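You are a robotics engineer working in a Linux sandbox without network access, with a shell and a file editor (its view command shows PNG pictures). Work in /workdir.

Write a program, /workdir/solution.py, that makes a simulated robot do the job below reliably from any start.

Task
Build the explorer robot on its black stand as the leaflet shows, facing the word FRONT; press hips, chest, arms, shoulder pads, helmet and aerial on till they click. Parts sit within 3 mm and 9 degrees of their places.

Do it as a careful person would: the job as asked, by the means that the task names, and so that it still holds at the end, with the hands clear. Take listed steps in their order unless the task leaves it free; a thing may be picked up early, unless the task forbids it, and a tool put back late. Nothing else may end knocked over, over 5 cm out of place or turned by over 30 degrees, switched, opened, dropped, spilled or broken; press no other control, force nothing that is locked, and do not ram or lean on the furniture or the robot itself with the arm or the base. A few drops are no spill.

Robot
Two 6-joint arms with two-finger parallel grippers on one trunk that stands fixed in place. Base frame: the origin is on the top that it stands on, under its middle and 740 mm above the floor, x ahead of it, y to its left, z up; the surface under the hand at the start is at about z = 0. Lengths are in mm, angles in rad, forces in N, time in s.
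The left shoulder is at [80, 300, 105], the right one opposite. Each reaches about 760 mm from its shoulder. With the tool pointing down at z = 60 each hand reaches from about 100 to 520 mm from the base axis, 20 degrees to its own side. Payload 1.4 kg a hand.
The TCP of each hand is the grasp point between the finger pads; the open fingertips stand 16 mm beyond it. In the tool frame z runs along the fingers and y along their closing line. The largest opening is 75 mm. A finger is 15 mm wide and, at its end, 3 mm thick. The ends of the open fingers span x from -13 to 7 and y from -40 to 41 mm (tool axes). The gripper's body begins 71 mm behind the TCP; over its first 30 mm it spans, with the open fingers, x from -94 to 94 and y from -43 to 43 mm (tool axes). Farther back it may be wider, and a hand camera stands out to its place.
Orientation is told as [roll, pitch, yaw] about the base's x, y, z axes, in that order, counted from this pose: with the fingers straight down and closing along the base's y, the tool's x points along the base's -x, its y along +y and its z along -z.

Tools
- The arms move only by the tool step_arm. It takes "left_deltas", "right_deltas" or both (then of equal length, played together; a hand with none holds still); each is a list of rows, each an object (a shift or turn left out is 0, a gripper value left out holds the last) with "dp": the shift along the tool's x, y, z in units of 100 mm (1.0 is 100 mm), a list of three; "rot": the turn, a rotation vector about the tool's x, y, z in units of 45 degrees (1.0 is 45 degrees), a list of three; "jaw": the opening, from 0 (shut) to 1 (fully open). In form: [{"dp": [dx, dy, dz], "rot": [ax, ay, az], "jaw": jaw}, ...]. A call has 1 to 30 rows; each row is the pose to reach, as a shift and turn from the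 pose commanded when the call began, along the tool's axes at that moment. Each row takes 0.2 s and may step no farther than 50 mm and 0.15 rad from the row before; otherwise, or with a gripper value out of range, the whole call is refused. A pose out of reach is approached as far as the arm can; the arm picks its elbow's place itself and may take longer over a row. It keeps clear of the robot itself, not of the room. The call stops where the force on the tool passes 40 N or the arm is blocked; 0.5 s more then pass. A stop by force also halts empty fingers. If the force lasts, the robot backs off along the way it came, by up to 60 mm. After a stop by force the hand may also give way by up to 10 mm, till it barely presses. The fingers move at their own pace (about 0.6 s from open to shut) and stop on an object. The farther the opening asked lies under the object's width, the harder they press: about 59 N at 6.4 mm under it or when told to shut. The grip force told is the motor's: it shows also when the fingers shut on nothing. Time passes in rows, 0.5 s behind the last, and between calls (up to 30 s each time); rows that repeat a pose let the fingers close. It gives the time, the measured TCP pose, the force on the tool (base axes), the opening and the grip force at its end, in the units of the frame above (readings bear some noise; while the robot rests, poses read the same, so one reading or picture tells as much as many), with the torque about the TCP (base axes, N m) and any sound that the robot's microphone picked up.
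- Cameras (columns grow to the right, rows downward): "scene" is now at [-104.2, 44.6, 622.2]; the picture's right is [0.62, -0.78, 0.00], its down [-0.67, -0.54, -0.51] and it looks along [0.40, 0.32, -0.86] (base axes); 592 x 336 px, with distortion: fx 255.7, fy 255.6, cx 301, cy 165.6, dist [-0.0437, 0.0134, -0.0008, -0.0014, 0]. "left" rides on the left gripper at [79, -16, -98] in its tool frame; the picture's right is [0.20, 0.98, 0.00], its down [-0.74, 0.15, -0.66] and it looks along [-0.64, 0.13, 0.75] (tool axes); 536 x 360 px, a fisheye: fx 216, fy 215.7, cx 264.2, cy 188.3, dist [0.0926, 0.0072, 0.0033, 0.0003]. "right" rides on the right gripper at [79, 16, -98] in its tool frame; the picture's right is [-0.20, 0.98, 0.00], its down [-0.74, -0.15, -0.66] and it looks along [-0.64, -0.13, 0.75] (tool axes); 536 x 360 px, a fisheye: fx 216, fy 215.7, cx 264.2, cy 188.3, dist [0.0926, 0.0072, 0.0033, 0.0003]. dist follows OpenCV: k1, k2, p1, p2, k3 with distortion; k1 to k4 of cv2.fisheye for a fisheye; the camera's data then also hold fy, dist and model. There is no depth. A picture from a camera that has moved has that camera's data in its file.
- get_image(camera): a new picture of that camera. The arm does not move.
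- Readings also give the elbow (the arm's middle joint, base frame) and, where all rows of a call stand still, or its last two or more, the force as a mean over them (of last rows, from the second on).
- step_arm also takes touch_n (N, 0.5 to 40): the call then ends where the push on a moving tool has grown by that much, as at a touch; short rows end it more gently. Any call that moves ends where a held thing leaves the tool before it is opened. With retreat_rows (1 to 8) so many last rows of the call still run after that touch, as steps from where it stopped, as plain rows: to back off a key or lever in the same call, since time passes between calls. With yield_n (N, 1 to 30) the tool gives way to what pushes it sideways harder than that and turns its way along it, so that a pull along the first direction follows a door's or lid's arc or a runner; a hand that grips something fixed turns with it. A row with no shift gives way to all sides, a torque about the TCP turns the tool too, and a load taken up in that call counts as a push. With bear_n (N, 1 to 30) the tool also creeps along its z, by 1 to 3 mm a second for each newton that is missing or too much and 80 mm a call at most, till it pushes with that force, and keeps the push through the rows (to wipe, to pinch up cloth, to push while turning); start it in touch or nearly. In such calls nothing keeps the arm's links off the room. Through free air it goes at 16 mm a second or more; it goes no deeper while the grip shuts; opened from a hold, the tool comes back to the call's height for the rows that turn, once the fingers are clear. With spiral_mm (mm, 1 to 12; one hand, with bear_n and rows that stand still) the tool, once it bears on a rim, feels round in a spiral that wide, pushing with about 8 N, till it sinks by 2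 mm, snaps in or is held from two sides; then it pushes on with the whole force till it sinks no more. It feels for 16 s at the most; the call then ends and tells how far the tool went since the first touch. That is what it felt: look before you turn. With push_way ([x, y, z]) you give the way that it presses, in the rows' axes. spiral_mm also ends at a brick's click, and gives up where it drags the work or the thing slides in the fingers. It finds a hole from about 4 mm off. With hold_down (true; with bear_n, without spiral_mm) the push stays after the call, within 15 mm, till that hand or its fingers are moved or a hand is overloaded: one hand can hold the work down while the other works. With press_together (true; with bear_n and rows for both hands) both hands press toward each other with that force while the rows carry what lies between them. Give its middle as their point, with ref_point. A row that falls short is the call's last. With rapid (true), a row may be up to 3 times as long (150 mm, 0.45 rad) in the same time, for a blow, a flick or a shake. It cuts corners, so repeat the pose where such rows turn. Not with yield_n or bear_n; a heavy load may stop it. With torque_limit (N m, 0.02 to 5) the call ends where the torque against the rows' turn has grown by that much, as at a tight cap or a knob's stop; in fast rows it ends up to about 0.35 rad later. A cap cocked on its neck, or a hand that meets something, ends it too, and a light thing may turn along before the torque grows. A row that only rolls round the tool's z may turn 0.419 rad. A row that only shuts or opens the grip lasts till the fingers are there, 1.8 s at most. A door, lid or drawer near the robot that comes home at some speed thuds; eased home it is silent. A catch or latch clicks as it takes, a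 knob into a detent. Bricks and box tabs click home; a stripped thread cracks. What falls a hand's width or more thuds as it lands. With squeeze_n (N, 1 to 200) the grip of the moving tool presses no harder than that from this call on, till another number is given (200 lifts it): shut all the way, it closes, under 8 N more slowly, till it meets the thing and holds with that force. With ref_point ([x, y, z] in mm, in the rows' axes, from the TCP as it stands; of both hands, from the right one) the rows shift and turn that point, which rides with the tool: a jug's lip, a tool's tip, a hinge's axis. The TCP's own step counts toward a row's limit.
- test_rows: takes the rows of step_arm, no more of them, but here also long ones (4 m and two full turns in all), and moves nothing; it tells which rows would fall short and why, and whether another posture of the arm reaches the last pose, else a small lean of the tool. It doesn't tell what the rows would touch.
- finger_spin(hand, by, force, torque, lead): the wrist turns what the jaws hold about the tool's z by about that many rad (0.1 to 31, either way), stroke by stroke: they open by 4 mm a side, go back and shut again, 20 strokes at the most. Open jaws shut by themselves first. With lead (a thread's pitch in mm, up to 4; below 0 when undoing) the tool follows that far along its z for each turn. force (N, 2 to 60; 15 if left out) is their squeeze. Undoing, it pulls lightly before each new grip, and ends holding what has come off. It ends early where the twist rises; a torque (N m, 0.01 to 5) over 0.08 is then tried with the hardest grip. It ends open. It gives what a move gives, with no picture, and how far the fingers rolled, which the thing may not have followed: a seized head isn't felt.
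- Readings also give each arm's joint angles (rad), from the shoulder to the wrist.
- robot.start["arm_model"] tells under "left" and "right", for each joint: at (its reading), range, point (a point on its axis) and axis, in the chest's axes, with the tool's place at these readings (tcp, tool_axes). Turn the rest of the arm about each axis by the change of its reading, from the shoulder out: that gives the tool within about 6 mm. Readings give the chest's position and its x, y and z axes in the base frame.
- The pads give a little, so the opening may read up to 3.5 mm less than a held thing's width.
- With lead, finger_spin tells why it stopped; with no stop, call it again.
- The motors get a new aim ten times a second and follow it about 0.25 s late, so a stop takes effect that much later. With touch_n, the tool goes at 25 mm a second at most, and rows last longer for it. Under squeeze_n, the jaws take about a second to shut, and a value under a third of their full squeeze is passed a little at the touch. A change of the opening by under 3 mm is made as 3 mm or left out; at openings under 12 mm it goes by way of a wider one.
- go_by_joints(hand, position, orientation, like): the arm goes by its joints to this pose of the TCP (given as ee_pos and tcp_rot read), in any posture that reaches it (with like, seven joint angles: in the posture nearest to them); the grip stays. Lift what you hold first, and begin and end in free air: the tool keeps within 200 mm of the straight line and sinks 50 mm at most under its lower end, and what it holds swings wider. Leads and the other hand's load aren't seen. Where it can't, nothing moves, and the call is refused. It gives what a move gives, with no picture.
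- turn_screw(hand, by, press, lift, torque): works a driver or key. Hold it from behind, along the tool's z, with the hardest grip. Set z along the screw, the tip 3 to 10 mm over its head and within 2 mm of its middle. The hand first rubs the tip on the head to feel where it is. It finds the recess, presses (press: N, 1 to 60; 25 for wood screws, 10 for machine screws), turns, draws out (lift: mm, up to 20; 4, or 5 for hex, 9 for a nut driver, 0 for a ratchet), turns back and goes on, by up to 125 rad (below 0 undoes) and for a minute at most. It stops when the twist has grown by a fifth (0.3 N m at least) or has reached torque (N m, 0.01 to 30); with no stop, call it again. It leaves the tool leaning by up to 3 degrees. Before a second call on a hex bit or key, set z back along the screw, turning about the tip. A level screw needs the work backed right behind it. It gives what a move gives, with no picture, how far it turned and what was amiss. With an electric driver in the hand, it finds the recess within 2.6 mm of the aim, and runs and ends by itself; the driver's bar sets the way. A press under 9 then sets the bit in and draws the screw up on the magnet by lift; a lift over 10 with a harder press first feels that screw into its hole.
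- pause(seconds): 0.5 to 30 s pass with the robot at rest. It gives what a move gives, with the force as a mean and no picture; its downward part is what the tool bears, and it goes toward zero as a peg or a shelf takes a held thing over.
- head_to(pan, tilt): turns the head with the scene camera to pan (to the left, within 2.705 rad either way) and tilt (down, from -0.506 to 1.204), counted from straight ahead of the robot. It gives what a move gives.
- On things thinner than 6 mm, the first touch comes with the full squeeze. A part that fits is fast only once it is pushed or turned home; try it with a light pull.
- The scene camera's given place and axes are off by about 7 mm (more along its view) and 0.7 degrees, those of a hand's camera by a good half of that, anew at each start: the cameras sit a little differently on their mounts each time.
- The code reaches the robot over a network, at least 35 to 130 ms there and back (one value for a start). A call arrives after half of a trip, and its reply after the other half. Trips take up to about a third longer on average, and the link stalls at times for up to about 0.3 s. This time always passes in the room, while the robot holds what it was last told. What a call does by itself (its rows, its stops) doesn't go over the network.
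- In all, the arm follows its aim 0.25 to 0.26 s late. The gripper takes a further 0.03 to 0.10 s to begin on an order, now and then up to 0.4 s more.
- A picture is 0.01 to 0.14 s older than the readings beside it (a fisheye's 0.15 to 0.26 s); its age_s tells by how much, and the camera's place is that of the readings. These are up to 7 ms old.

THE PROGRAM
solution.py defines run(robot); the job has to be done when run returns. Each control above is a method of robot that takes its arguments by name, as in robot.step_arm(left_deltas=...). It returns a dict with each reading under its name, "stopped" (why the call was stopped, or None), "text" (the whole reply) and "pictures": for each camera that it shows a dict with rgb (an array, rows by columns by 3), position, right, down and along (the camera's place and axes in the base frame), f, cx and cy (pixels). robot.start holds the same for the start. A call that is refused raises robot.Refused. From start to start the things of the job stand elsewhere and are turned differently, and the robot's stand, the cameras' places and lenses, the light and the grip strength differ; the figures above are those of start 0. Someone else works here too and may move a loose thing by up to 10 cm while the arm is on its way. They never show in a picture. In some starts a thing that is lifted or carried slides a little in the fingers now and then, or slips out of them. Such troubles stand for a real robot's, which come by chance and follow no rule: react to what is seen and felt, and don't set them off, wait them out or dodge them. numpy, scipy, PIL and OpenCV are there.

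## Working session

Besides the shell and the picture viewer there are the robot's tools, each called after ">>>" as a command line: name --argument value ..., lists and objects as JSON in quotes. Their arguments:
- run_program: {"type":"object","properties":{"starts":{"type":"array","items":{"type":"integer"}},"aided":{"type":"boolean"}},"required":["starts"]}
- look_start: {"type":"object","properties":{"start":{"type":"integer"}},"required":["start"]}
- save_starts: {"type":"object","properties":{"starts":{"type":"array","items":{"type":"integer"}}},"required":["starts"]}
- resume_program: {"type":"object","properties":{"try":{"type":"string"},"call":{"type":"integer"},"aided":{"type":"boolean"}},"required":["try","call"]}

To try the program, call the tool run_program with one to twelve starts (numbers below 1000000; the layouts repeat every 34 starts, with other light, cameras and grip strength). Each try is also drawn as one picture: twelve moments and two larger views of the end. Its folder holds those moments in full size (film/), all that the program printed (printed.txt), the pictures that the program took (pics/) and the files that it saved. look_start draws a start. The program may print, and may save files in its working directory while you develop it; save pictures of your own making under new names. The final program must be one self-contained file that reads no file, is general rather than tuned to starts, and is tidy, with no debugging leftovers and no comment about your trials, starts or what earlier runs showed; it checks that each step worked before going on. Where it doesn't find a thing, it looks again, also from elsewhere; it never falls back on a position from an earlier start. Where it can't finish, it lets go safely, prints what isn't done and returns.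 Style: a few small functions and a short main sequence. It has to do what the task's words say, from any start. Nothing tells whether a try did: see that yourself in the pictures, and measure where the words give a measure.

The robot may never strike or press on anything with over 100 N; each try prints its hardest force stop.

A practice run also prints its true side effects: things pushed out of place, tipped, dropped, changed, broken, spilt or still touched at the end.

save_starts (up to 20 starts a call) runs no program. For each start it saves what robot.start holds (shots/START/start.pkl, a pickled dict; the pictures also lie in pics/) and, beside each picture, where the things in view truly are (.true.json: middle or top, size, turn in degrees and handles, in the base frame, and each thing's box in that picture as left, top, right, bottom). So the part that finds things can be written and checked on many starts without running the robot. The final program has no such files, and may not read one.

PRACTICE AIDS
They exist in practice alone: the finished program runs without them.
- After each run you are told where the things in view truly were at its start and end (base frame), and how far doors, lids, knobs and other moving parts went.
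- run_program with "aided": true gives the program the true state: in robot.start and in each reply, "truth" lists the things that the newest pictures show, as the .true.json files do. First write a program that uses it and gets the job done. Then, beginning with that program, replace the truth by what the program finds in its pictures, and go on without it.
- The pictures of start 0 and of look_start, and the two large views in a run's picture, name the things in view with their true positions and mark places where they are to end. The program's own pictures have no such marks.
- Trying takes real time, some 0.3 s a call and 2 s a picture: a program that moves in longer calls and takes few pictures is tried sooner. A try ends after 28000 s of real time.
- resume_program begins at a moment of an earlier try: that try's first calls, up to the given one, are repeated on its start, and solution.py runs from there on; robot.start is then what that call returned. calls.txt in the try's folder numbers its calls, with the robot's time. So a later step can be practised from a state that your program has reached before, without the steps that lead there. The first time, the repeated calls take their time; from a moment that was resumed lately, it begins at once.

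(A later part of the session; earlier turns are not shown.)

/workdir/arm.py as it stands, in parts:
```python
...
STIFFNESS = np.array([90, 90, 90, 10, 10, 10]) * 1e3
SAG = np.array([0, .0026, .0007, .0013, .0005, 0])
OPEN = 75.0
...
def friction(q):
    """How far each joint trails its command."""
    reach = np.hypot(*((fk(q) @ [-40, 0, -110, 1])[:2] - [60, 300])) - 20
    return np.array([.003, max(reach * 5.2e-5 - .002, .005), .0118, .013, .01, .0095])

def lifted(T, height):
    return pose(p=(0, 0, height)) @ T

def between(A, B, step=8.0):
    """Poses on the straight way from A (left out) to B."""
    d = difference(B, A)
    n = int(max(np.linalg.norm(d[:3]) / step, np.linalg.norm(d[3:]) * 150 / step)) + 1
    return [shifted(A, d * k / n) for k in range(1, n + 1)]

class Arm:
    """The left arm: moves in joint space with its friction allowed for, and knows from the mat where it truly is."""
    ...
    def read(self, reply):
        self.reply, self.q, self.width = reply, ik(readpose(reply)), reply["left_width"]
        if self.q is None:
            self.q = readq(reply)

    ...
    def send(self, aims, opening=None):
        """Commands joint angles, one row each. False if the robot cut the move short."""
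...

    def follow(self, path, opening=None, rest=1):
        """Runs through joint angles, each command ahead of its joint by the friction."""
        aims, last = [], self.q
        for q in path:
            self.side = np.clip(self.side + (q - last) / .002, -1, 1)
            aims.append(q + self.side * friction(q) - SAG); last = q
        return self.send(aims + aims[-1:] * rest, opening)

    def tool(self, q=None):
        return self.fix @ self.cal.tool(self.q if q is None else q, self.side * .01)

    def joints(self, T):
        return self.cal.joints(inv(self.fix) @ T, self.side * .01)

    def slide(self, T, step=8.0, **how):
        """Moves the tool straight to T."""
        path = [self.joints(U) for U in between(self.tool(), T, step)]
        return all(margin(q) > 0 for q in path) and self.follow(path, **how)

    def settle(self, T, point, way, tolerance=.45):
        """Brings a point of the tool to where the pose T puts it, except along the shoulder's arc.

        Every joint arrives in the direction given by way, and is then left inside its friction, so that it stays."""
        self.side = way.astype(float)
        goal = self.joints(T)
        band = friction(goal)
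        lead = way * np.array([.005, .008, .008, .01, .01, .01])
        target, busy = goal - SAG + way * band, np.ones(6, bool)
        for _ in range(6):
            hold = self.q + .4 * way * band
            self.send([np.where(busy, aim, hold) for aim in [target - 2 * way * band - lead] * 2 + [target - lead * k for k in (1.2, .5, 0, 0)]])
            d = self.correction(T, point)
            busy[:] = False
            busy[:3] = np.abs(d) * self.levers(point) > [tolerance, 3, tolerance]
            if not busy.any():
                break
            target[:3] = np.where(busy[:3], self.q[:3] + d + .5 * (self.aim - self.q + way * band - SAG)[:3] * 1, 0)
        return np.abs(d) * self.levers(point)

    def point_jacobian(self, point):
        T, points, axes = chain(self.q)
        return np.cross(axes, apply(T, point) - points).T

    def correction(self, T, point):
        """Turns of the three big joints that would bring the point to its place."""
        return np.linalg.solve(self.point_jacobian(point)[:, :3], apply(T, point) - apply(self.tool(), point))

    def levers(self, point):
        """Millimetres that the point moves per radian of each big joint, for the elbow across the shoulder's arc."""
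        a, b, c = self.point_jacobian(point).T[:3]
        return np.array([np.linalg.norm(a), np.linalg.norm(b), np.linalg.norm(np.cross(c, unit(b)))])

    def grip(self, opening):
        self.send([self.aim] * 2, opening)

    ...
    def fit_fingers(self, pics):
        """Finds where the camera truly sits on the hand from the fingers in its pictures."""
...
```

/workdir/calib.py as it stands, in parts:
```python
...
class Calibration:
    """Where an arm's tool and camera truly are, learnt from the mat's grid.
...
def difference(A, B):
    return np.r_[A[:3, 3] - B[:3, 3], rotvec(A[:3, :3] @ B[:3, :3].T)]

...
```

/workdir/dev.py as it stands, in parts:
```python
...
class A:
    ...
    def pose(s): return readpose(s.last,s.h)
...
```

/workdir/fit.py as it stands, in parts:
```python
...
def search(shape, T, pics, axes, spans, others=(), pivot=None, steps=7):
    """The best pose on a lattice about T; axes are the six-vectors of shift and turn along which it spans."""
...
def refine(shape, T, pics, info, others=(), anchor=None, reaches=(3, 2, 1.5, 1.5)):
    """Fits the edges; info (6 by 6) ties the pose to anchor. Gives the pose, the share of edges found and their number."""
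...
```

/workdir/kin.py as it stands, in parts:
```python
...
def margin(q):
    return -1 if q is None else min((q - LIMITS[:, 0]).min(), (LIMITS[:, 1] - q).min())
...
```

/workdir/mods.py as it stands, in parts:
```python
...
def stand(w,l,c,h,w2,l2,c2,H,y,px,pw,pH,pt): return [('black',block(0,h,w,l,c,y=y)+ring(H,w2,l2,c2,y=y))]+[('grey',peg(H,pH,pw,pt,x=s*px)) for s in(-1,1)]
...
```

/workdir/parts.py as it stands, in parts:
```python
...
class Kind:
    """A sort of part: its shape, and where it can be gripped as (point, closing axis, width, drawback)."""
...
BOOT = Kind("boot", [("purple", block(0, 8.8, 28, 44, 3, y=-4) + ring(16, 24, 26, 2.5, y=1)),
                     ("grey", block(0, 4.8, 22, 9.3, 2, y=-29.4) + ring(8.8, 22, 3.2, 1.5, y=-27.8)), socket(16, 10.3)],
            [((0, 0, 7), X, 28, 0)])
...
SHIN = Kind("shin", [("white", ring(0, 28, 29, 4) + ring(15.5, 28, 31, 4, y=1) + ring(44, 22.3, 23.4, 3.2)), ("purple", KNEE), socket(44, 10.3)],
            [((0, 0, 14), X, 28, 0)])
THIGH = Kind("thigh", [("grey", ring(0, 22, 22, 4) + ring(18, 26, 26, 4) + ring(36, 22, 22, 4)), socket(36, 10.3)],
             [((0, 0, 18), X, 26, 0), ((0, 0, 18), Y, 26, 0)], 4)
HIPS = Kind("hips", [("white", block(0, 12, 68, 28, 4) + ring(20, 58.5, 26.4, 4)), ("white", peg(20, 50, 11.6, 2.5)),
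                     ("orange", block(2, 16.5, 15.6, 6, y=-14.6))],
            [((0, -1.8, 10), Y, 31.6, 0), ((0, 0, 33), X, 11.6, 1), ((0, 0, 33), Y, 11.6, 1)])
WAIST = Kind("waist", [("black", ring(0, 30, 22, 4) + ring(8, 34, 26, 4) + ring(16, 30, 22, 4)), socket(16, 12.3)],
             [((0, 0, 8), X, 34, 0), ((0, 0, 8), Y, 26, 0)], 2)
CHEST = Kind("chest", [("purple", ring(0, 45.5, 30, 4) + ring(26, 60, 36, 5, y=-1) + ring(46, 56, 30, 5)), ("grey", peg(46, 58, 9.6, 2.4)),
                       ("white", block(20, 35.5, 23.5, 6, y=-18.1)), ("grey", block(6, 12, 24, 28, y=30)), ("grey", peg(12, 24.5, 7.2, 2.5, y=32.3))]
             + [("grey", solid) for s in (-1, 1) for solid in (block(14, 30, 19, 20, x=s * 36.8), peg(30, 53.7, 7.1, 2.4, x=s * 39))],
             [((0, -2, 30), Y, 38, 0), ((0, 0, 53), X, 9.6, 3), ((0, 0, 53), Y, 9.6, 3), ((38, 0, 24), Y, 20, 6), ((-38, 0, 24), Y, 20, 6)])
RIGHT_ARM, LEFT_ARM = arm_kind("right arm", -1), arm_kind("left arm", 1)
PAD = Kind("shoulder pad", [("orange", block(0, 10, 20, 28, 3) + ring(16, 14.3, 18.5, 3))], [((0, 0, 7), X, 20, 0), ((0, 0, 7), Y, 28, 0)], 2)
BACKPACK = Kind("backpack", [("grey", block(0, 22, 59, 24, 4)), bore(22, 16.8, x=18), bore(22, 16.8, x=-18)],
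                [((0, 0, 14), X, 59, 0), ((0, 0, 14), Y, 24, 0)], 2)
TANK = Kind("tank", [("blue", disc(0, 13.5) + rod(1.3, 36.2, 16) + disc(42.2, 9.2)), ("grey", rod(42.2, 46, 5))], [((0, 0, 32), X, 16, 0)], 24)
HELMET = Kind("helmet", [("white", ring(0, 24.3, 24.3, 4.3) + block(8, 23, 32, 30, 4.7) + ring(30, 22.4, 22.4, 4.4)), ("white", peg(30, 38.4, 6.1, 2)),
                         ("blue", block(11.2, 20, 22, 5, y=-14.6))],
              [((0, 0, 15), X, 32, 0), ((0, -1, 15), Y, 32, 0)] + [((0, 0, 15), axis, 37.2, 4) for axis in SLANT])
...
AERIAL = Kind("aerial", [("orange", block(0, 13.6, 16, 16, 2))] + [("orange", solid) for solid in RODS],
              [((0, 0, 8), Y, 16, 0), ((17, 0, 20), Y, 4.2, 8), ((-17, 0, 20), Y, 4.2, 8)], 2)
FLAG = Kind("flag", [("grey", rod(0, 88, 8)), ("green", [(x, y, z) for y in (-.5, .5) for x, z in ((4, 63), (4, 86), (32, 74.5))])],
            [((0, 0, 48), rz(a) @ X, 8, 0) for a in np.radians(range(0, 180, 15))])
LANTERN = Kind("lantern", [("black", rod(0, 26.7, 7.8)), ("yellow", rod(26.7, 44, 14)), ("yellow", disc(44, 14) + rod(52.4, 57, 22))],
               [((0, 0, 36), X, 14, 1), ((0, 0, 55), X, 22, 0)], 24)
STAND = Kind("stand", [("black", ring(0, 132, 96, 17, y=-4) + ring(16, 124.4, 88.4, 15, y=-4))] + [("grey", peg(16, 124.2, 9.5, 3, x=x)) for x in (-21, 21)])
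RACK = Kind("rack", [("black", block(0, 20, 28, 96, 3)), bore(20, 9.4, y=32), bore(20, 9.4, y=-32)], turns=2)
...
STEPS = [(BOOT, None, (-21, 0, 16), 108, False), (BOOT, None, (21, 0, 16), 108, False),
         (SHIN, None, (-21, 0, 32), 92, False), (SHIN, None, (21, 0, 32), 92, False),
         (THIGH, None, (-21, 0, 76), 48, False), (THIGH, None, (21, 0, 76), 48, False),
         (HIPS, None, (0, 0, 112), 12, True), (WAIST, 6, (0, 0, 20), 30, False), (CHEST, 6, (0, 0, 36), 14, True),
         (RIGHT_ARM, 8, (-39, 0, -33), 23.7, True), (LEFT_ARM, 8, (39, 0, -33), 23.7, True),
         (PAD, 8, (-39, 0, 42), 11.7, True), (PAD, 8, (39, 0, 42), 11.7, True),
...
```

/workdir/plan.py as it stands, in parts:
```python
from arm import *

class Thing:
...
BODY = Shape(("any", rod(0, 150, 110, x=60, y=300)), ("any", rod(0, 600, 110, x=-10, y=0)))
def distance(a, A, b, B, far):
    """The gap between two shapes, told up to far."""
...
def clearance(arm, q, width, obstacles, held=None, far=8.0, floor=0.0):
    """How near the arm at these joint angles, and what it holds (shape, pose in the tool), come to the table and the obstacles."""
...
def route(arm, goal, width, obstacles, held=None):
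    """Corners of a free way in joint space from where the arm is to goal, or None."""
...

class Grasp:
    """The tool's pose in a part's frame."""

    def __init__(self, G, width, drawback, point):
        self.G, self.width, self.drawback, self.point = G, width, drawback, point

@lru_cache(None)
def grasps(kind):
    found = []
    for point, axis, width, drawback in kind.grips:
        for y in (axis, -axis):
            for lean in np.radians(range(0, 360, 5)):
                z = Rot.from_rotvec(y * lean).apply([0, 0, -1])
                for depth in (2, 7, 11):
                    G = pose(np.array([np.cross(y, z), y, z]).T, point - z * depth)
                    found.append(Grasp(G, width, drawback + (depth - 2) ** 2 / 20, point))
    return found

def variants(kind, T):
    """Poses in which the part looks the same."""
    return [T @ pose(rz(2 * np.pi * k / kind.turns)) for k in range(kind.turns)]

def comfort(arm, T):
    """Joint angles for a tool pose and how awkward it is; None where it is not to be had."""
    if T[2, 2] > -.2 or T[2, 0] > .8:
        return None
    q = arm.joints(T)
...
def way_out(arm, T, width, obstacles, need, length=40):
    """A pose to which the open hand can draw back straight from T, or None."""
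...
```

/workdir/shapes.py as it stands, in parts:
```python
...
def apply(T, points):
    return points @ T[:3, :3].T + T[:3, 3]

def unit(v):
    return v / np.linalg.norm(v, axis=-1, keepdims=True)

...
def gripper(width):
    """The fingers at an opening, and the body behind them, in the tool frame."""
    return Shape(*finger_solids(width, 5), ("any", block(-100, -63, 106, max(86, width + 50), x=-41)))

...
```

```bash
cd /workdir; python - <<'E'
import re
s=open('arm.py').read()
old=s[s.index("    def settle("):s.index("    def point_jacobian")]
new='''    def settle(self, T, point, way, tolerance=.5):
        """Brings a point of the tool to where the pose T puts it, except along the shoulder's arc.

        Every joint arrives in the direction given by way, and is then left inside its friction, so that it stays."""
        self.side = way.astype(float)
        goal = self.joints(T)
        lag, lead = way * friction(goal), way * np.array([.005, .008, .008, .01, .01, .01])
        target, busy = goal + lag - SAG, np.ones(6, bool)
        for self.rounds in range(7):
            hold = self.q + .4 * lag - SAG
            self.send([np.where(busy, aim, hold) for aim in [target - 2 * lag - lead] * 2 + [target - lead * k for k in (1.2, .5, 0, 0)]])
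            d = np.r_[self.correction(T, point), 0, 0, 0]
            target = self.q + d + lag - SAG + .5 * busy * (self.aim - self.q - lag + SAG)
            miss = np.abs(d[:3]) * self.levers(point)
            busy = np.r_[miss > [tolerance, 2.5, tolerance], [False] * 3]
            if not busy.any():
                break
        return miss

'''
s=s.replace(old,new).replace("def follow(self, path, opening=None, rest=1)","def follow(self, path, opening=None, rest=2)")
open('arm.py','w').write(s)
s=open('plan.py').read()
old=s[s.index("class Grasp:"):s.index("def variants")]
new='''class Grasp:
    """The tool's pose in a part's frame."""

    def __init__(self, kind, G, width, drawback):
        self.kind, self.G, self.width, self.drawback = kind, G, width, drawback

    @cached_property
    def fits(self):
        """Whether the hand keeps clear of the rest of the part."""
        near = lambda shape: distance(shape, self.G, self.kind.shape, np.eye(4), 5)
        return near(gripper(round(self.width + 1))) > -.2 and near(gripper(round(self.width + 10))) > 2.5 and near(WRIST) > 4

@lru_cache(None)
def grasps(kind):
    found = []
    for point, axis, width, drawback in kind.grips:
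        for y in (axis, -axis):
            for lean in np.radians(range(0, 360, 5)):
                z = Rot.from_rotvec(y * lean).apply([0, 0, -1])
                for depth in (3, 8):
                    G = pose(np.array([np.cross(y, z), y, z]).T, point - z * depth)
                    rise = max(0, 2.5 - apply(G, gripper(20).points[:16])[:, 2].min())
                    found.append(Grasp(kind, lifted(G, rise), width, drawback + (depth - 3) / 5 + rise / 5))
    return found

'''
s=s.replace(old,new).replace("from arm import *","from arm import *\nfrom functools import cached_property")
open('plan.py','w').write(s)
E
cat > job.py <<'E'
from plan import *

class Trouble(Exception):
    """A step went wrong in a way that calls for a fresh look."""

def note(*words):
    print(*[np.round(w, 2) if isinstance(w, (float, np.ndarray)) else w for w in words])

def about_base(azimuth, radius, z, pitch, twist=0, roll=0):
    return pose(tool(azimuth, pitch, roll) @ rz(np.radians(twist)), rz(np.radians(azimuth)) @ [radius, 0, 0] + [60, 300, z])

SURVEY = [(0, 290, 180, 12, 0, 0), (-15, 250, 185, 12, 10, 0), (-40, 230, 185, 12, -10, 8), (-58, 280, 170, 10, 15, -8), (-50, 170, 135, 0, -20, 0),
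          (-10, 160, 135, 0, -30, 10), (15, 260, 180, 12, -25, 0), (24, 390, 180, 20, -30, -10), (14, 470, 200, 35, 10, 10), (-15, 350, 215, 22, 45, 0)]

class Job:
    def __init__(self, robot):
        self.arm = Arm(robot)
        self.things, self.built, self.held, self.in_hand = [], [], None, None

    def obstacles(self, *but):
        return [(t.shape, t.pose) for t in self.things if t not in but and t is not self.held] + [(BODY, np.eye(4))]

    def near(self, thing, pics):
        """What may hide the thing in these pictures."""
        middle = apply(thing.pose, thing.shape.middle)
        way = np.vstack([np.linspace(pic.pose[:3, 3], middle, 12) for pic in pics])
        return [(t.shape, t.pose) for t in self.things if t is not thing and t is not self.held
                and np.linalg.norm(way - apply(t.pose, t.shape.middle), axis=1).min() < t.shape.radius + thing.shape.radius]

    def look(self):
        pic = self.arm.look()
        if self.held:
            pic.load = self.held.shape, pic.tool @ self.in_hand
        return pic

    def survey(self):
        arm = self.arm
        pics = [arm.look(arm.robot.start["pictures"]["left"])]
        start = fk(arm.q)
        arm.follow([ik(U) for U in between(start, lifted(start, 50) @ pose(ry(np.radians(-12))), 15)])
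        pics.append(arm.look())
        for k, place in enumerate(SURVEY):
            arm.follow([ik(about_base(*place))], (50, 25, 8, 35, 75)[k % 5])
            pics.append(arm.look())
        note("fingers", arm.fit_fingers(pics), arm.cal.x[24:27])
        return pics

    def travel(self, T, opening=None):
        arm = self.arm
        arm.fix = np.eye(4)
        goal = arm.joints(T)
        load = self.held and (self.held.shape, self.in_hand)
        way = None if goal is None else route(arm, goal, max(arm.width, opening or 0), self.obstacles(), load)
        if way is None:
            raise Trouble("no free way")
        path = []
        for a, b in zip([arm.q] + way, way):
            n = int(np.abs(b - a) @ [500, 500, 400, 250, 200, 120] / 45) + 1
            path += [a + (b - a) * k / n for k in range(1, n + 1)]
        if not arm.follow(path, opening):
            raise Trouble("the arm was stopped on its way")

    def seat(self, step):
        kind, support, seat, entry, click = STEPS[step]
        return self.support(step).pose @ pose(p=seat)

    def support(self, step):
        return self.stand if STEPS[step][1] is None else self.built[STEPS[step][1]]

    def access(self, thing, T, width):
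        """How the open hand gets at a thing with the tool at T: cost, opening and the pose that it comes from."""
        others = self.obstacles(thing)
        q = self.arm.joints(T)
        for extra, need, cost in ((26, 5, 0), (16, 3, 1), (10, 1.5, 4)):
            opening = min(width + extra, OPEN)
            if clearance(self.arm, q, opening, others, floor=3.5, far=need + .1) > need:
                before = way_out(self.arm, T, opening, others + [(thing.shape, thing.pose)], 1.4)
                if before is not None:
                    return cost, opening, before

    def release(self, step, G, width):
        """How far above its seat a part held thus has to be let go: cost and height."""
        kind, support, _, entry, click = STEPS[step]
        seat, others = self.seat(step), self.obstacles()
        free = lambda h: clearance(self.arm, self.arm.joints(lifted(seat, h) @ G), width + 8, others, far=6)
        if not all(comfort(self.arm, lifted(seat, h) @ G) for h in (0, entry + 22)) or free(entry) < 2:
            return None
        for height in range(0, 1 if click or entry < 40 else 45, 6):
            gap = free(height)
            if gap > (4 if height else 1.5) and way_out(self.arm, lifted(seat, height) @ G, width + 8, others, 1.4) is not None:
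                return height / 10 + (6 - gap), height

    def choose(self, thing, step):
        """The best grasp that both picks the thing up and mounts it."""
        kind, seat = thing.kind, self.seat(step)
        hover = lifted(seat, STEPS[step][3])
        spins = [pose(rz(a)) for a in np.arange(24) * np.pi / 12] if kind.turns > 4 else [np.eye(4)]
        options = []
        for g in grasps(kind):
            ends = [sorted([(c[1], k) for k, S in enumerate(spins) for c in [comfort(self.arm, T @ S @ g.G)] if c]) for T in (thing.pose, hover)]
            options += [(g.drawback + a + b, g, i, j) for a, i in ends[0][:6] for b, j in ends[1][:6]]
        best = None
        for cost, g, i, j in sorted(options, key=lambda o: o[0]):
            if best and cost > best[0] - .5:
                break
            end = g.fits and self.release(step, spins[j] @ g.G, g.width)
            start = end and self.access(thing, thing.pose @ spins[i] @ g.G, g.width)
            if start and (not best or cost + end[0] + start[0] < best[0]):
                best = cost + end[0] + start[0], g, spins[i], spins[j], start, end[1]
        return best

    def place_of(self, thing, pics, span=6):
        others = self.near(thing, pics)
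        T = search(thing.shape, thing.pose, pics, LEVEL, (span, span, span / 40), others)
        thing.pose, share, count = refine(thing.shape, T, pics, STANDING, others)
        return share

    def pick(self, thing, step):
        arm = self.arm
        for attempt in range(3):
            plan = self.choose(thing, step)
            if plan is None:
                raise Trouble("no grasp")
            cost, g, first, last, (_, opening, before), height = plan
            self.travel(before, opening)
            was = thing.pose
            share = self.place_of(thing, [self.look()], 10)
            change = difference(thing.pose, was)
            note("  seen", thing.kind.name, "cost", cost, "lean", np.degrees(np.arctan2(-before[2, 0], -before[2, 2])), "share", share, change[[0, 1, 5]])
            if np.abs(change / [6, 6, 6, 1, 1, .15]).max() < 1:
                break
        T = thing.pose @ first @ g.G
        arm.slide(T)
        pic = self.look()
        share = self.place_of(thing, [pic], 2)
        T = thing.pose @ first @ g.G
        off = (inv(T) @ arm.tool())[:3, 3]
        note("  at grasp", off, "share", share)
        arm.grip(g.width - 6)
        pic = self.look()
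        was = thing.pose
        share = self.place_of(thing, [pic], 3)
        note("  gripped", arm.width, arm.reply["left_gripper_force"], "share", share, difference(thing.pose, was)[[0, 1, 5]])
        self.held, self.in_hand = thing, inv(pic.tool) @ thing.pose @ first @ inv(last)
        note("  in hand", difference(self.in_hand, inv(last @ g.G)) * [1, 1, 1, 57, 57, 57])
        arm.slide(lifted(arm.tool(), 45 if thing.pose[2, 3] > 1 else 25))
        return g.width, height

    def fit_held(self, pic):
        """Measures anew where the held part lies in the hand."""
        T = pic.tool @ self.in_hand
        ray = unit(apply(T, self.held.shape.middle) - pic.pose[:3, 3])
        y = pic.tool[:3, 1]
        info = np.zeros((6, 6))
        info[:3, :3] = np.eye(3) * .3 + np.outer(ray, ray) * 30
        info[3:, 3:] = np.eye(3) * 3e4 - np.outer(y, y) * 2.5e4
        others = self.near(self.held, [pic])
        U, share, _ = refine(self.held.shape, T, [pic], info, others)
        change = difference(inv(pic.tool) @ U, self.in_hand)
        self.in_hand = inv(pic.tool) @ U
        return share, change

    def mount(self, step, width, height):
        arm, thing = self.arm, self.held
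        kind, _, _, entry, click = STEPS[step]
        support = self.support(step)
        self.travel(lifted(self.seat(step), entry + 20) @ inv(self.in_hand))
        for attempt in range(2):
            pic = self.look()
            share, change = self.fit_held(pic)
            was = support.pose
            pic.blockers = pic.blockers + [(thing.shape, pic.tool @ self.in_hand)]
            U, share2, _ = refine(support.shape, was, [pic], np.diag([3, 3, 1e4, 1e7, 1e7, 3e3]), self.near(support, [pic]))
            support.pose = U
            note("  hover: held", share, change * [1, 1, 1, 57, 57, 57], "support", share2, difference(U, was)[[0, 1, 5]] * [1, 1, 57], pic.info and pic.info[:3])
            goal = lifted(self.seat(step), entry - 1) @ inv(self.in_hand)
            q = arm.joints(goal)
            point = self.in_hand[:3, 3]
            lever = -jac(q)[2, 1]
            above = arm.tool(q - np.eye(6)[1] * 8 / lever)
            miss = arm.settle(above, point, np.array([1, 1, 1, 1, 1, 1]))
            note("  settled", miss, arm.rounds + 1)
        level = lambda: (inv(self.seat(step)) @ arm.tool() @ self.in_hand)[:3, 3]
        note("  above", level() - [0, 0, entry])
        aim = arm.q + .4 * friction(q) - SAG
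        aims = [np.where(np.arange(6) == 1, a, aim) for a in np.linspace(arm.aim[1], q[1] + 6 / lever + friction(q)[1] - SAG[1], 7)]
        arm.send(aims[1:] + aims[-1:])
        note("  engaged", level() - [0, 0, entry], np.array(arm.reply["left_wrist_force"]))
        self.look()
        arm.slide(lifted(self.seat(step), height) @ inv(self.in_hand), 6)
        note("  down", level(), np.array(arm.reply["left_wrist_force"]), arm.reply["text"].split("\n")[-1][:100])
        if click:
            self.press(step, level)
        arm.grip(width + 8)
        thing.pose, self.held = self.seat(step), None
        self.built.append(thing)
        out = way_out(arm, arm.tool(), width + 8, self.obstacles(thing), .5)
        arm.slide(out)
        pic = self.look()
        U, share, _ = refine(thing.shape, search(thing.shape, thing.pose, [pic], np.eye(6)[[2]], [12], self.near(thing, [pic]), steps=12), [pic], np.diag([3, 3, .1, 1e4, 1e4, 30]), self.near(thing, [pic]))
        note("  mounted", share, difference(U, thing.pose) * [1, 1, 1, 57, 57, 57])

    def press(self, step, level):
        arm = self.arm
        base, point = arm.aim.copy(), self.in_hand[:3, 3]
        for force in (5, 10, 15, 20, 25, 30, 35):
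            arm.heard = ""
            arm.send([base + arm.point_jacobian(point).T @ [0, 0, -force] / STIFFNESS] * 2)
            note("  press", force, level(), np.array(arm.reply["left_wrist_force"]), [l for l in arm.heard.split("\n") if "click" in l or "sound" in l])
            if "click" in arm.heard:
                break
        arm.send([base] * 2)
E
cat > devrun.py <<'E'
import sys, os, json, pickle, time, traceback
sys.path.insert(0,'/workdir')
from job import *
np.set_printoptions(precision=2,suppress=True,linewidth=200)
KINDS={'purple boot':BOOT,'white shin':SHIN,'grey thigh':THIGH,'black waist':WAIST,'blue air tank':TANK,'grey backpack':BACKPACK,'flag':FLAG,'yellow lantern':LANTERN,
 'white hip block':HIPS,'purple chest':CHEST,'orange shoulder pad':PAD,'white helmet':HELMET,'orange aerial':AERIAL,'figure stand':STAND}
LEAF=Kind('leaflet',[('any',[(x,y,z) for x in (-210,210) for y,z in ((-96,0),(96,0),(55,265),(45,265))])])
def from_truth(n):
    out=[]
    for t in json.load(open(f'/workdir/runs/007_start{n}/truth.json')):
        k=KINDS.get(t['name'])
        if t['name']=='white arm': k=LEFT_ARM if t['centre'][0]<330 else RIGHT_ARM
        yaw=t['yaw']
        if t['name']=='leaflet': k=LEAF; yaw=t['yaw']
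        R=rz(np.radians(yaw)); T=pose(R,np.array(t['centre'])-R@k.shape.middle); T[2,3]=t['foot_top_z'][0]+.3
        out.append(Thing(k,T))
        if k is LANTERN: out.append(Thing(RACK,pose(R,[*(np.array(t['centre'])+R@[0,32,0])[:2],0])))
    return out
class Logger:
    def __init__(s,robot): s.r=robot; s.start=robot.start; s.log=[]
    def __getattr__(s,name):
        f=getattr(s.r,name)
        def g(**kw):
            r=f(**kw); s.log.append((name,kw,{k:v for k,v in r.items() if k!='pictures'})); return r
        return g
def setup(robot):
    n=int(os.getcwd().split('start')[-1])
    job=Job(Logger(robot)); job.shots=[]
    look=job.arm.look
    def logged(data=None):
        p=look(data); c=copy.copy(p); c.rgb=p.rgb.astype(np.uint8); c.paints=None
        job.shots.append((c,[(t.kind.name,t.pose.copy()) for t in job.things],job.held and job.held.kind.name,job.in_hand,len(job.arm.robot.log))); return p
    job.arm.look=logged
    pics=job.survey()
    job.things=from_truth(n)
    job.stand=next(t for t in job.things if t.kind is STAND)
    was=job.stand.pose
    for span in (20,6): sh=job.place_of(job.stand,pics[1:],span)
    off=(job.stand.pose-was)[:3,3]*[1,1,0]
    note('stand',sh,off,[p.info and p.info[0] for p in pics])
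    for t in job.things:
        if t is not job.stand: t.pose=pose(p=off)@t.pose
    return job
def finish(job):
    pickle.dump((job.shots,job.arm.robot.log),open('log.pkl','wb'))
E
cat > solution.py <<'E'
import sys; sys.path.insert(0,'/workdir')
from devrun import *
def run(robot):
    job=setup(robot)
    try:
        for step in range(9):
            t0=time.time()
            thing=[t for t in job.things if t.kind is STEPS[step][0] and t not in job.built][0]
            print(step,thing.kind.name)
            job.mount(step,*job.pick(thing,step))
            print('  real',round(time.time()-t0,1))
    except Exception: traceback.print_exc(file=sys.stdout)
    finish(job)
E
cat > t10.py <<'E'
from devrun import *
class FakeArm(Arm):
    def __init__(s):
        s.cal=Calibration('left',LENS); s.fix=np.eye(4); s.side=np.zeros(6); s.q=ik(about_base(*SURVEY[-1])); s.width=75
for p in SURVEY: print(margin(ik(about_base(*p))).round(2),end=' ')
print()
for n in map(int,sys.argv[1:]):
    job=Job.__new__(Job); job.arm=FakeArm(); job.things=from_truth(n); job.built=[]; job.held=None
    job.stand=next(t for t in job.things if t.kind is STAND)
    for step in range(20):
        thing=[t for t in job.things if t.kind is STEPS[step][0] and t not in job.built][0]
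        t0=time.time(); b=job.choose(thing,step)
        if b:
            cost,g,first,last,(c,op,before),h=b; T=job.seat(step)@last@g.G
            lean=lambda T:round(np.degrees(np.arctan2(-T[2,0],-T[2,2])))
            print(n,step,thing.kind.name,'cost %.1f'%cost,'w',g.width,'lean',lean(T),'at',g.G[:3,3].round(),'open',op,'rel',h,'yaw',round(np.degrees(np.arctan2(T[1,1],T[0,1]))-90),'t %.1f'%(time.time()-t0))
        else: print(n,step,thing.kind.name,'NONE','t %.1f'%(time.time()-t0))
        thing.pose=job.seat(step); job.built.append(thing)
E
python t10.py 0 2
```

```text
0.19 0.17 0.15 0.19 0.15 0.13 0.2 0.29 0.5 0.25 
0 0 boot cost 7.4 w 28 lean 50 at [ 0. -6. 17.] open 54 rel 0 yaw -45 t 0.6
0 1 boot cost 7.4 w 28 lean 50 at [ 0. -6. 17.] open 54 rel 0 yaw -45 t 0.6
0 2 shin cost 4.5 w 28 lean 40 at [ 0. -2. 18.] open 54 rel 30 yaw -45 t 0.6
0 3 shin cost 4.5 w 28 lean 40 at [ 0. -2. 18.] open 54 rel 30 yaw -45 t 0.7
0 4 thigh cost 1.1 w 26 lean 25 at [ 1.  0. 21.] open 52 rel 0 yaw 45 t 0.3
0 5 thigh cost 0.4 w 26 lean 30 at [ 0. -2. 21.] open 52 rel 0 yaw -45 t 0.1
0 6 hips cost 1.2 w 31.6 lean 30 at [ 2. -2. 18.] open 57.6 rel 0 yaw 45 t 0.3
0 7 waist cost 3.8 w 26 lean 35 at [ 2.  0. 18.] open 52 rel 0 yaw 45 t 0.7
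0 8 chest cost 1.4 w 38 lean 35 at [ 5. -2. 37.] open 64 rel 0 yaw 45 t 0.3
0 9 right arm cost 3.7 w 18 lean 35 at [-16.   0.  64.] open 44 rel 0 yaw 45 t 0.5
0 10 left arm NONE t 1.1
0 11 shoulder pad NONE t 0.2
0 12 shoulder pad cost 5.1 w 28 lean 45 at [ 2.  0. 17.] open 54 rel 0 yaw 45 t 0.2
0 13 backpack NONE t 0.3
0 14 tank cost 1.5 w 16 lean 30 at [ 0.  4. 39.] open 42 rel 0 yaw -30 t 6.9
0 15 tank cost 1.0 w 16 lean 30 at [ 0.  4. 39.] open 42 rel 0 yaw -30 t 7.2
0 16 helmet NONE t 0.2
0 17 aerial NONE t 0.2
0 18 flag cost 3.6 w 8 lean 25 at [ 3. -1. 55.] open 34 rel 0 yaw 30 t 0.9
0 19 lantern cost 0.0 w 22 lean 30 at [ 0.  2. 58.] open 48 rel 0 yaw -45 t 2.8
2 0 boot cost 7.4 w 28 lean 50 at [ 0. -6. 17.] open 54 rel 0 yaw -45 t 0.5
2 1 boot cost 7.4 w 28 lean 50 at [ 0. -6. 17.] open 54 rel 0 yaw -45 t 0.4
2 2 shin cost 4.5 w 28 lean 40 at [ 0. -2. 18.] open 54 rel 30 yaw -45 t 0.5
2 3 shin cost 4.5 w 28 lean 40 at [ 0. -2. 18.] open 54 rel 30 yaw -45 t 0.5
2 4 thigh cost 0.2 w 26 lean 30 at [ 0. -2. 21.] open 52 rel 0 yaw -45 t 0.1
2 5 thigh cost 0.4 w 26 lean 30 at [ 0. -2. 21.] open 52 rel 0 yaw -45 t 0.1
2 6 hips cost 1.2 w 31.6 lean 30 at [ 2. -2. 18.] open 57.6 rel 0 yaw 45 t 0.2
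2 7 waist cost 3.8 w 26 lean 35 at [ 2.  0. 18.] open 52 rel 0 yaw 45 t 0.6
2 8 chest cost 1.5 w 38 lean 35 at [ 5. -2. 37.] open 64 rel 0 yaw 45 t 0.2
2 9 right arm cost 4.0 w 18 lean 40 at [-16.   0.  64.] open 44 rel 0 yaw 45 t 0.4
2 10 left arm cost 18.1 w 18 lean -20 at [19.  0. 43.] open 44 rel 0 yaw -135 t 0.3
2 11 shoulder pad cost 2.4 w 28 lean 40 at [ 2.  0. 18.] open 54 rel 0 yaw 45 t 0.1
2 12 shoulder pad cost 24.2 w 28 lean -35 at [ 2.  0. 17.] open 54 rel 0 yaw -135 t 0.3
2 13 backpack NONE t 0.2
2 14 tank cost 1.5 w 16 lean 30 at [ 0.  4. 39.] open 42 rel 0 yaw -30 t 6.9
2 15 tank cost 1.0 w 16 lean 30 at [ 0.  4. 39.] open 42 rel 0 yaw -30 t 6.7
2 16 helmet cost 2.3 w 32 lean 40 at [ 0. -5. 21.] open 58 rel 0 yaw -45 t 0.2
2 17 aerial cost 14.2 w 4.2 lean 55 at [24.  0. 25.] open 20.2 rel 0 yaw 45 t 0.2
2 18 flag cost 3.6 w 8 lean 25 at [ 3. -1. 55.] open 34 rel 0 yaw 30 t 0.6
2 19 lantern cost 0.0 w 22 lean 30 at [ 0.  2. 58.] open 48 rel 0 yaw -45 t 2.4
```

>>> run_program --starts '[0]' --aided true

```text
start 0: the program ran to its end; ended at 480 s after 300 calls; force stops 0; side effects: none; picture: runs/014_start0/film.png
truly, at the start (base frame, mm): purple boot middle [432.0, 398.0, 8.0], turned -150.0 degrees; white shin middle [371.0, 360.0, 22.0], turned -132.0 degrees; grey thigh middle [486.0, 357.0, 18.0], turned 178.0 degrees; purple boot middle [256.0, 282.0, 8.0], turned -158.0 degrees; white shin middle [322.0, 179.0, 22.0], turned -136.0 degrees; grey thigh middle [411.0, 103.0, 18.0], turned -113.0 degrees; black waist middle [532.0, 445.0, 8.0], turned -150.0 degrees; blue air tank middle [335.0, 97.0, 23.0], turned -137.0 degrees; blue air tank middle [266.0, 46.0, 23.0], turned -163.0 degrees; grey backpack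 middle [200.0, 112.0, 11.0], turned -136.0 degrees; flag middle [236.0, -78.0, 47.0], turned -135.0 degrees; yellow lantern middle [202.0, -21.0, 33.0], turned -135.0 degrees; white hip block middle [426.0, 515.0, 25.0], turned -114.0 degrees; purple chest middle [637.0, 381.0, 29.0], turned -147.0 degrees; white arm middle [512.0, 569.0, 38.0], turned -129.0 degrees; white arm middle [96.0, 132.0, 38.0], turned -163.0 degrees
truly, at the end (base frame, mm): purple boot middle [441.0, 268.0, 24.0], turned -135.0 degrees; white shin middle [445.0, 264.0, 54.0], turned -137.0 degrees; grey thigh middle [446.0, 263.0, 94.0], turned -136.0 degrees; purple boot middle [410.0, 239.0, 24.0], turned -136.0 degrees; white shin middle [415.0, 234.0, 54.0], turned -137.0 degrees; grey thigh middle [416.0, 233.0, 94.0], turned -137.0 degrees; black waist middle [431.0, 248.0, 140.0], turned -135.0 degrees; blue air tank middle [335.0, 97.0, 23.0], turned -137.0 degrees; blue air tank middle [266.0, 46.0, 23.0], turned -163.0 degrees; grey backpack middle [200.0, 112.0, 11.0], turned -136.0 degrees; flag middle [236.0, -78.0, 47.0], turned -135.0 degrees; yellow lantern middle [202.0, -21.0, 33.0], turned -135.0 degrees; white hip block middle [430.0, 249.0, 137.0], turned -136.0 degrees; purple chest middle [433.0, 240.0, 187.0], turned -134.0 degrees; white arm middle [512.0, 569.0, 38.0], turned -129.0 degrees; white arm middle [96.0, 132.0, 38.0], turned -163.0 degrees
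.5 13.5] []
  press 20 [ 2.46 -1.21 -2.93] [ 1.8 -0.3 16.8] []
  press 25 [ 3.46 -1.35 -4.3 ] [ 0.8  0.3 18.7] []
  press 30 [ 4.35 -2.13 -7.15] [ 3.3 -0.6 22.9] []
  press 35 [  4.78  -1.9  -10.98] [ 4.2 -0.5 25.5] []
  mounted 0.48 [ 0.28 -0.27  0.49 -0.06  0.14  0.13]
  real 46.9
7 waist
  seen waist cost 3.81 lean 30.0 share 0.12 [  8.96 -10.72   0.29]
  seen waist cost 3.79 lean 30.0 share 0.42 [ 6.69  1.85 -0.35]
  seen waist cost 3.81 lean 30.0 share 0.41 [-0.14 -0.01 -0.02]
  at grasp [ 2.44 -0.96 -1.27] share 0.4
  gripped 24.9 35.8 share 0.44 [ 2.16 -0.65  0.  ]
  in hand [-2.68 -0.06  1.76 -0.05 -0.25 -0.06]
  hover: held 0.47 [0.12 0.15 0.1  0.   0.56 0.01] support 0.44 [ 0.62 -0.11  0.01] (1612.279541015625, 1731.613525390625, np.float64(0.3736998036166139))
  settled [0.06 1.55 0.18] 6
  hover: held 0.45 [0.04 0.03 0.04 0.01 0.25 0.01] support 0.46 [-0.06 -0.02 -0.05] (1629.248291015625, 1743.147705078125, np.float64(0.7055642739129999))
  settled [0.24 1.94 1.32] 7
  above [ 1.81 -2.28  7.07]
  engaged [ 1.27 -1.86 -1.4 ] [-1.1  0.6  5.4]
  down [ 0.62 -0.34  1.05] [ 1.1 -0.5  4.7] head pan, tilt: [0.675, 1.037]
  mounted 0.41 [-0.1   0.25  0.52 -0.06 -0.01  0.76]
  real 38.7
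8 chest
  seen chest cost 1.23 lean 35.0 share 0.19 [  5.88 -10.24   0.13]
  seen chest cost 1.21 lean 35.0 share 0.42 [ 5.13 -6.64 -0.2 ]
  seen chest cost 1.29 lean 35.0 share 0.39 [-0.08 -0.03 -0.  ]
  at grasp [ 1.47 -0.54 -2.67] share 0.38
  gripped 37.1 46.4 share 0.41 [ 1.18 -1.7  -0.01]
  in hand [ 0.55 -0.08  2.24 -0.44  0.2  -0.15]
  hover: held 0.4 [ 0.21  0.09  0.22 -0.11  0.42 -0.11] support 0.39 [-0.11 -0.32 -0.21] (1402.60986328125, 1494.2177734375, np.float64(0.6833012314728364))
  settled [0.94 1.72 0.71] 7
  hover: held 0.41 [ 0.    0.01  0.04 -0.01  0.08 -0.03] support 0.43 [-0.1  -0.06 -0.16] (1416.54443359375, 1526.0064697265625, np.float64(0.908612309288464))
  settled [1.19 1.2  0.85] 7
  above [ 1.94 -0.9   4.62]
  engaged [ 2.6  -1.83 -0.64] [-3.2  0.2  4.2]
  down [ 1.75 -2.44 13.78] [-1.6 -1.5  8.6] head pan, tilt: [0.675, 1.037]
  press 5 [ 2.5  -2.23 12.48] [-2.5 -0.7  9.8] []
  press 10 [ 3.5  -1.95 11.47] [-1.4 -0.9 14.9] []
  press 15 [ 4.67 -2.22 10.36] [-1.5  0.7 17.6] []
  press 20 [ 5.62 -3.92  5.89] [-1.9 -0.9 21.6] []
  press 25 [ 6.05 -3.81  3.1 ] [-0.7 -0.1 24.6] []
  press 30 [ 6.53 -3.46  2.1 ] [-2.1 -0.2 26.6] []
  press 35 [ 7.53 -3.07  1.31] [-2.3 -1.1 31.1] []
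  mounted 0.15 [ 0.01  0.11 -3.42 -0.08  0.16  1.  ]
  real 50.5
```

```bash
cd /workdir; cut -c1-150 runs/014_start0/printed.txt | head -130
```

```text
fingers 0.24 [ 1.12  0.81 -0.97]
stand 0.41 [-9.81 -6.55 -0.  ] [2659.7265625, 2366.2548828125, 2151.887451171875, 2945.7236328125, 3029.364013671875, 3261.26318359375, 1902.5234375, 
0 boot
  seen boot cost 7.78 lean 40.0 share 0.46 [10.94 -0.85 -0.07]
  seen boot cost 7.79 lean 40.0 share 0.5 [ 0.07  0.15 -0.  ]
  at grasp [-0.77  1.52 -1.99] share 0.44
  gripped 26.7 41.2 share 0.41 [1.39 0.67 0.  ]
  in hand [ 0.53 -0.21  1.66  0.41  0.08 -0.29]
/workdir/plan.py:44: RuntimeWarning: divide by zero encountered in scalar divide
  d = free @ np.linalg.solve(A.T @ A + 300 * np.eye(6), A.T @ np.r_[e * min(1, 40 / np.linalg.norm(e)), 0, 0, 0])
  hover: held 0.48 [ 0.2   0.15  0.16 -0.02  0.57 -0.05] support 0.38 [-0.58  0.28  0.13] (2360.71044921875, 2627.237548828125, np.float64(3.426731780
  settled [0.03 0.66 0.28] 2
  hover: held 0.46 [ 0.05  0.05  0.05 -0.05  0.13 -0.04] support 0.39 [-0.07  0.23  0.09] (2289.156494140625, 2522.07568359375, np.float64(3.184105604
  settled [0.47 2.06 0.06] 2
  above [ 1.06 -0.26  8.67]
  engaged [ 0.76  0.56 -6.56] [-0.5 -0.1 -0.5]
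  down [ 0.72 -0.24 42.75] [-0.9 -0.1  0. ] head pan, tilt: [0.675, 1.037]
  mounted 0.5 [ 0.03 -0.05  0.25  0.12  0.02  0.08]
  real 23.9
1 boot
  seen boot cost 7.53 lean 50.0 share 0.43 [ 1.86 14.2  -0.08]
  seen boot cost 7.54 lean 50.0 share 0.53 [-0.   -1.08  0.01]
  at grasp [ 2.07 -0.75 -0.14] share 0.47
  gripped 27.0 41.1 share 0.48 [-0.29 -0.97  0.  ]
  in hand [-2.08  0.24  0.19  0.17 -0.29  0.15]
  hover: held 0.52 [ 0.07 -0.05  0.06 -0.03  0.5   0.01] support 0.43 [-0.24 -0.17 -0.3 ] (1831.91162109375, 2068.576904296875, np.float64(1.516195385
  settled [0.34 1.44 0.16] 5
  hover: held 0.5 [-0.04 -0.04 -0.03 -0.04  0.03  0.01] support 0.43 [ 0.05 -0.08 -0.09] (1700.3565673828125, 1912.521728515625, np.float64(0.73684944
  settled [0.28 0.62 0.42] 2
  above [ 0.5  -0.09  7.98]
  engaged [ 0.21  0.75 -6.01] [-0.9 -0.4 -0.2]
  down [0.45 0.25 3.84] [-3.8  0.1  3.5] head pan, tilt: [0.675, 1.037]
  mounted 0.39 [ 0.13  0.06 -0.18  0.23  0.14 -0.58]
  real 26.2
2 shin
  seen shin cost 4.09 lean 30.0 share 0.44 [ 9.06  4.17 -0.08]
  seen shin cost 4.09 lean 30.0 share 0.45 [-0.2   0.01 -0.01]
  at grasp [ 1.04  1.85 -1.53] share 0.41
  gripped 27.0 46.0 share 0.39 [ 1.51  0.78 -0.  ]
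  in hand [-1.88  0.1   1.55 -0.08 -0.06 -0.39]
  hover: held 0.36 [ 0.18  0.05  0.18  0.04  0.42 -0.09] support 0.39 [ 0.37  0.56 -0.1 ] (2775.57470703125, 3070.5361328125, np.float64(0.55282315666
  settled [0.51 0.35 0.54] 7
  hover: held 0.37 [ 0.03 -0.03  0.06  0.04  0.24 -0.08] support 0.38 [-0.16  0.24  0.08] (2643.423095703125, 2940.08935546875, np.float64(0.636999381
  settled [0.07 0.86 0.48] 2
  above [ 0.72 -0.76  5.24]
  engaged [-0.15  0.15 -6.11] [-0.2  0.7  0.4]
  down [ 0.47  0.69 36.75] [ 0.9 -0.1  1.2] head pan, tilt: [0.675, 1.037]
  mounted 0.43 [-0.19 -0.35  1.36  0.05 -0.04 -1.46]
  real 28.2
3 shin
  seen shin cost 4.45 lean 40.0 share 0.42 [-5.22  7.69 -0.08]
  seen shin cost 4.45 lean 40.0 share 0.45 [-0.12 -0.12 -0.02]
  at grasp [ 0.65  2.74 -0.95] share 0.46
  gripped 27.0 46.0 share 0.4 [2.38 1.46 0.02]
  in hand [-0.56  0.44  0.87 -1.29  0.3  -1.93]
  hover: held 0.43 [ 0.1  -0.05  0.09  0.01  0.07 -0.04] support 0.46 [-0.15 -0.1  -0.35] (2058.71630859375, 2299.09326171875, np.float64(0.2878580806
  settled [0.38 1.19 0.4 ] 3
  hover: held 0.42 [ 0.03  0.07  0.02 -0.05  0.13  0.02] support 0.47 [-0.13 -0.1  -0.11] (2060.67724609375, 2299.84716796875, np.float64(0.6074882876
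  settled [0.61 1.81 3.13] 7
  above [ 3.13 -2.1   4.19]
  engaged [ 2.26 -0.5  -1.44] [-3.3  0.9  5.4]
  down [-0.08  1.53 30.82] [ 0.3 -0.3  1.3] head pan, tilt: [0.675, 1.037]
  mounted 0.4 [-0.14 -0.34  0.94  0.18 -0.14 -0.95]
  real 28.4
4 thigh
  seen thigh cost 1.08 lean 25.0 share 0.42 [ 8.92 -5.4  -0.08]
  seen thigh cost 1.08 lean 25.0 share 0.46 [-0.12 -0.03 -0.  ]
  at grasp [ 1.69  1.71 -0.83] share 0.46
  gripped 25.2 45.9 share 0.44 [ 0.47  1.68 -0.  ]
  in hand [-1.92  0.17  0.85  0.19  0.08  0.23]
  hover: held 0.41 [ 0.2  -0.02  0.19  0.02  0.55 -0.02] support 0.38 [ 0.51 -0.63  0.12] (1961.297607421875, 2088.1611328125, np.float64(1.2768452090
  settled [0.2  0.72 0.08] 7
  hover: held 0.44 [ 0.09  0.03  0.07  0.01  0.41 -0.02] support 0.35 [ 0.1  -0.13 -0.03] (2015.53076171875, 2182.379150390625, np.float64(1.995148219
  settled [0.1  0.82 0.02] 3
  above [ 0.38 -0.66  7.6 ]
  engaged [-0.08 -0.1  -7.24] [0.4 0.3 0.3]
  down [-0.28 -0.5  -0.1 ] [ 1.1 -1.1  2. ] head pan, tilt: [0.675, 1.037]
  mounted 0.35 [ 0.07 -0.03 -0.34 -0.05  0.01 -0.56]
  real 28.7
5 thigh
  seen thigh cost 0.33 lean 30.0 share 0.44 [-11.65   1.29  -0.08]
  seen thigh cost 0.33 lean 30.0 share 0.33 [0.08 0.22 0.02]
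  at grasp [ 2.89 -2.23 -1.35] share 0.39
  gripped 24.9 40.0 share 0.42 [ 1.26 -3.08  0.02]
  in hand [-2.51  0.25  1.95 -0.42  0.19 -0.61]
  hover: held 0.43 [-0.04 -0.02 -0.02 -0.    0.15  0.  ] support 0.46 [-0.14  0.5   0.08] (2825.33447265625, 3091.05126953125, np.float64(0.1927906339
  settled [0.46 1.78 1.41] 7
  hover: held 0.42 [ 0.1   0.03  0.1  -0.    0.31  0.01] support 0.45 [-0.21  0.18 -0.3 ] (2945.4677734375, 3235.253173828125, np.float64(0.7961450398
  settled [0.21 0.08 0.49] 4
  above [ 0.96 -0.73  6.16]
  engaged [-0.38  1.4  -9.26] [-0.3  0.4  0. ]
  down [ 0.78  1.   -0.31] [1.2 1.4 1.1] head pan, tilt: [0.675, 1.037]
  mounted 0.26 [ 0.   -0.16 -0.31  0.08 -0.    1.2 ]
  real 30.7
6 hips
  seen hips cost 1.16 lean 30.0 share 0.08 [9.92 1.86 0.28]
  seen hips cost 1.16 lean 30.0 share 0.2 [ 9.6  -2.16 -0.29]
  seen hips cost 1.16 lean 30.0 share 0.42 [ 1.47 -0.66 -0.07]
  at grasp [-0.69 -1.6  -2.31] share 0.44
  gripped 31.0 47.0 share 0.46 [ 1.66 -1.04 -0.03]
  in hand [ 0.9  -0.17  1.77  0.29  0.44  1.05]
  hover: held 0.51 [-0.02 -0.09 -0.03  0.06  0.31  0.01] support 0.44 [ 0.3  -0.46  0.07] (1753.95458984375, 1863.921142578125, np.float64(1.503657070
  settled [0.32 0.45 1.15] 7
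  hover: held 0.46 [-0.05 -0.05 -0.06  0.04 -0.2  -0.02] support 0.44 [-0.06 -0.26 -0.01] (1852.338623046875, 2017.3974609375, np.float64(0.7593283929
  settled [0.63 1.08 0.22] 7
  above [ 0.91 -0.21  5.48]
  engaged [ -0.36   0.1  -10.19] [0.4 0.3 1.1]
  down [-0.45  0.58  1.62] [ 1.5 -0.6  0.6] head pan, tilt: [0.675, 1.037]
  press 5 [0.17 0.79 0.51] [ 0.7 -0.3  5. ] []
  press 10 [ 1.39  0.72 -0.59] [ 1.1 -1.4  9.4] []
  press 15 [ 2.23  0.47 -1.67] [ 1.5 -0.5 13.5] []
  press 20 [ 2.46 -1.21 -2.93] [ 1.8 -0.3 16.8] []
  press 25 [ 3.46 -1.35 -4.3 ] [ 0.8  0.3 18.7] []
  press 30 [ 4.35 -2.13 -7.15] [ 3.3 -0.6 22.9] []
  press 35 [  4.78  -1.9  -10.98] [ 4.2 -0.5 25.5] []
  mounted 0.48 [ 0.28 -0.27  0.49 -0.06  0.14  0.13]
  real 46.9
7 waist
  seen waist cost 3.81 lean 30.0 share 0.12 [  8.96 -10.72   0.29]
  seen waist cost 3.79 lean 30.0 share 0.42 [ 6.69  1.85 -0.35]
  seen waist cost 3.81 lean 30.0 share 0.41 [-0.14 -0.01 -0.02]
  at grasp [ 2.44 -0.96 -1.27] share 0.4
  gripped 24.9 35.8 share 0.44 [ 2.16 -0.65  0.  ]
  in hand [-2.68 -0.06  1.76 -0.05 -0.25 -0.06]
  hover: held 0.47 [0.12 0.15 0.1  0.   0.56 0.01] support 0.44 [ 0.62 -0.11  0.01] (1612.279541015625, 1731.613525390625, np.float64(0.37369980361661
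  settled [0.06 1.55 0.18] 6
  hover: held 0.45 [0.04 0.03 0.04 0.01 0.25 0.01] support 0.46 [-0.06 -0.02 -0.05] (1629.248291015625, 1743.147705078125, np.float64(0.70556427391299
  settled [0.24 1.94 1.32] 7
  above [ 1.81 -2.28  7.07]
  engaged [ 1.27 -1.86 -1.4 ] [-1.1  0.6  5.4]
```

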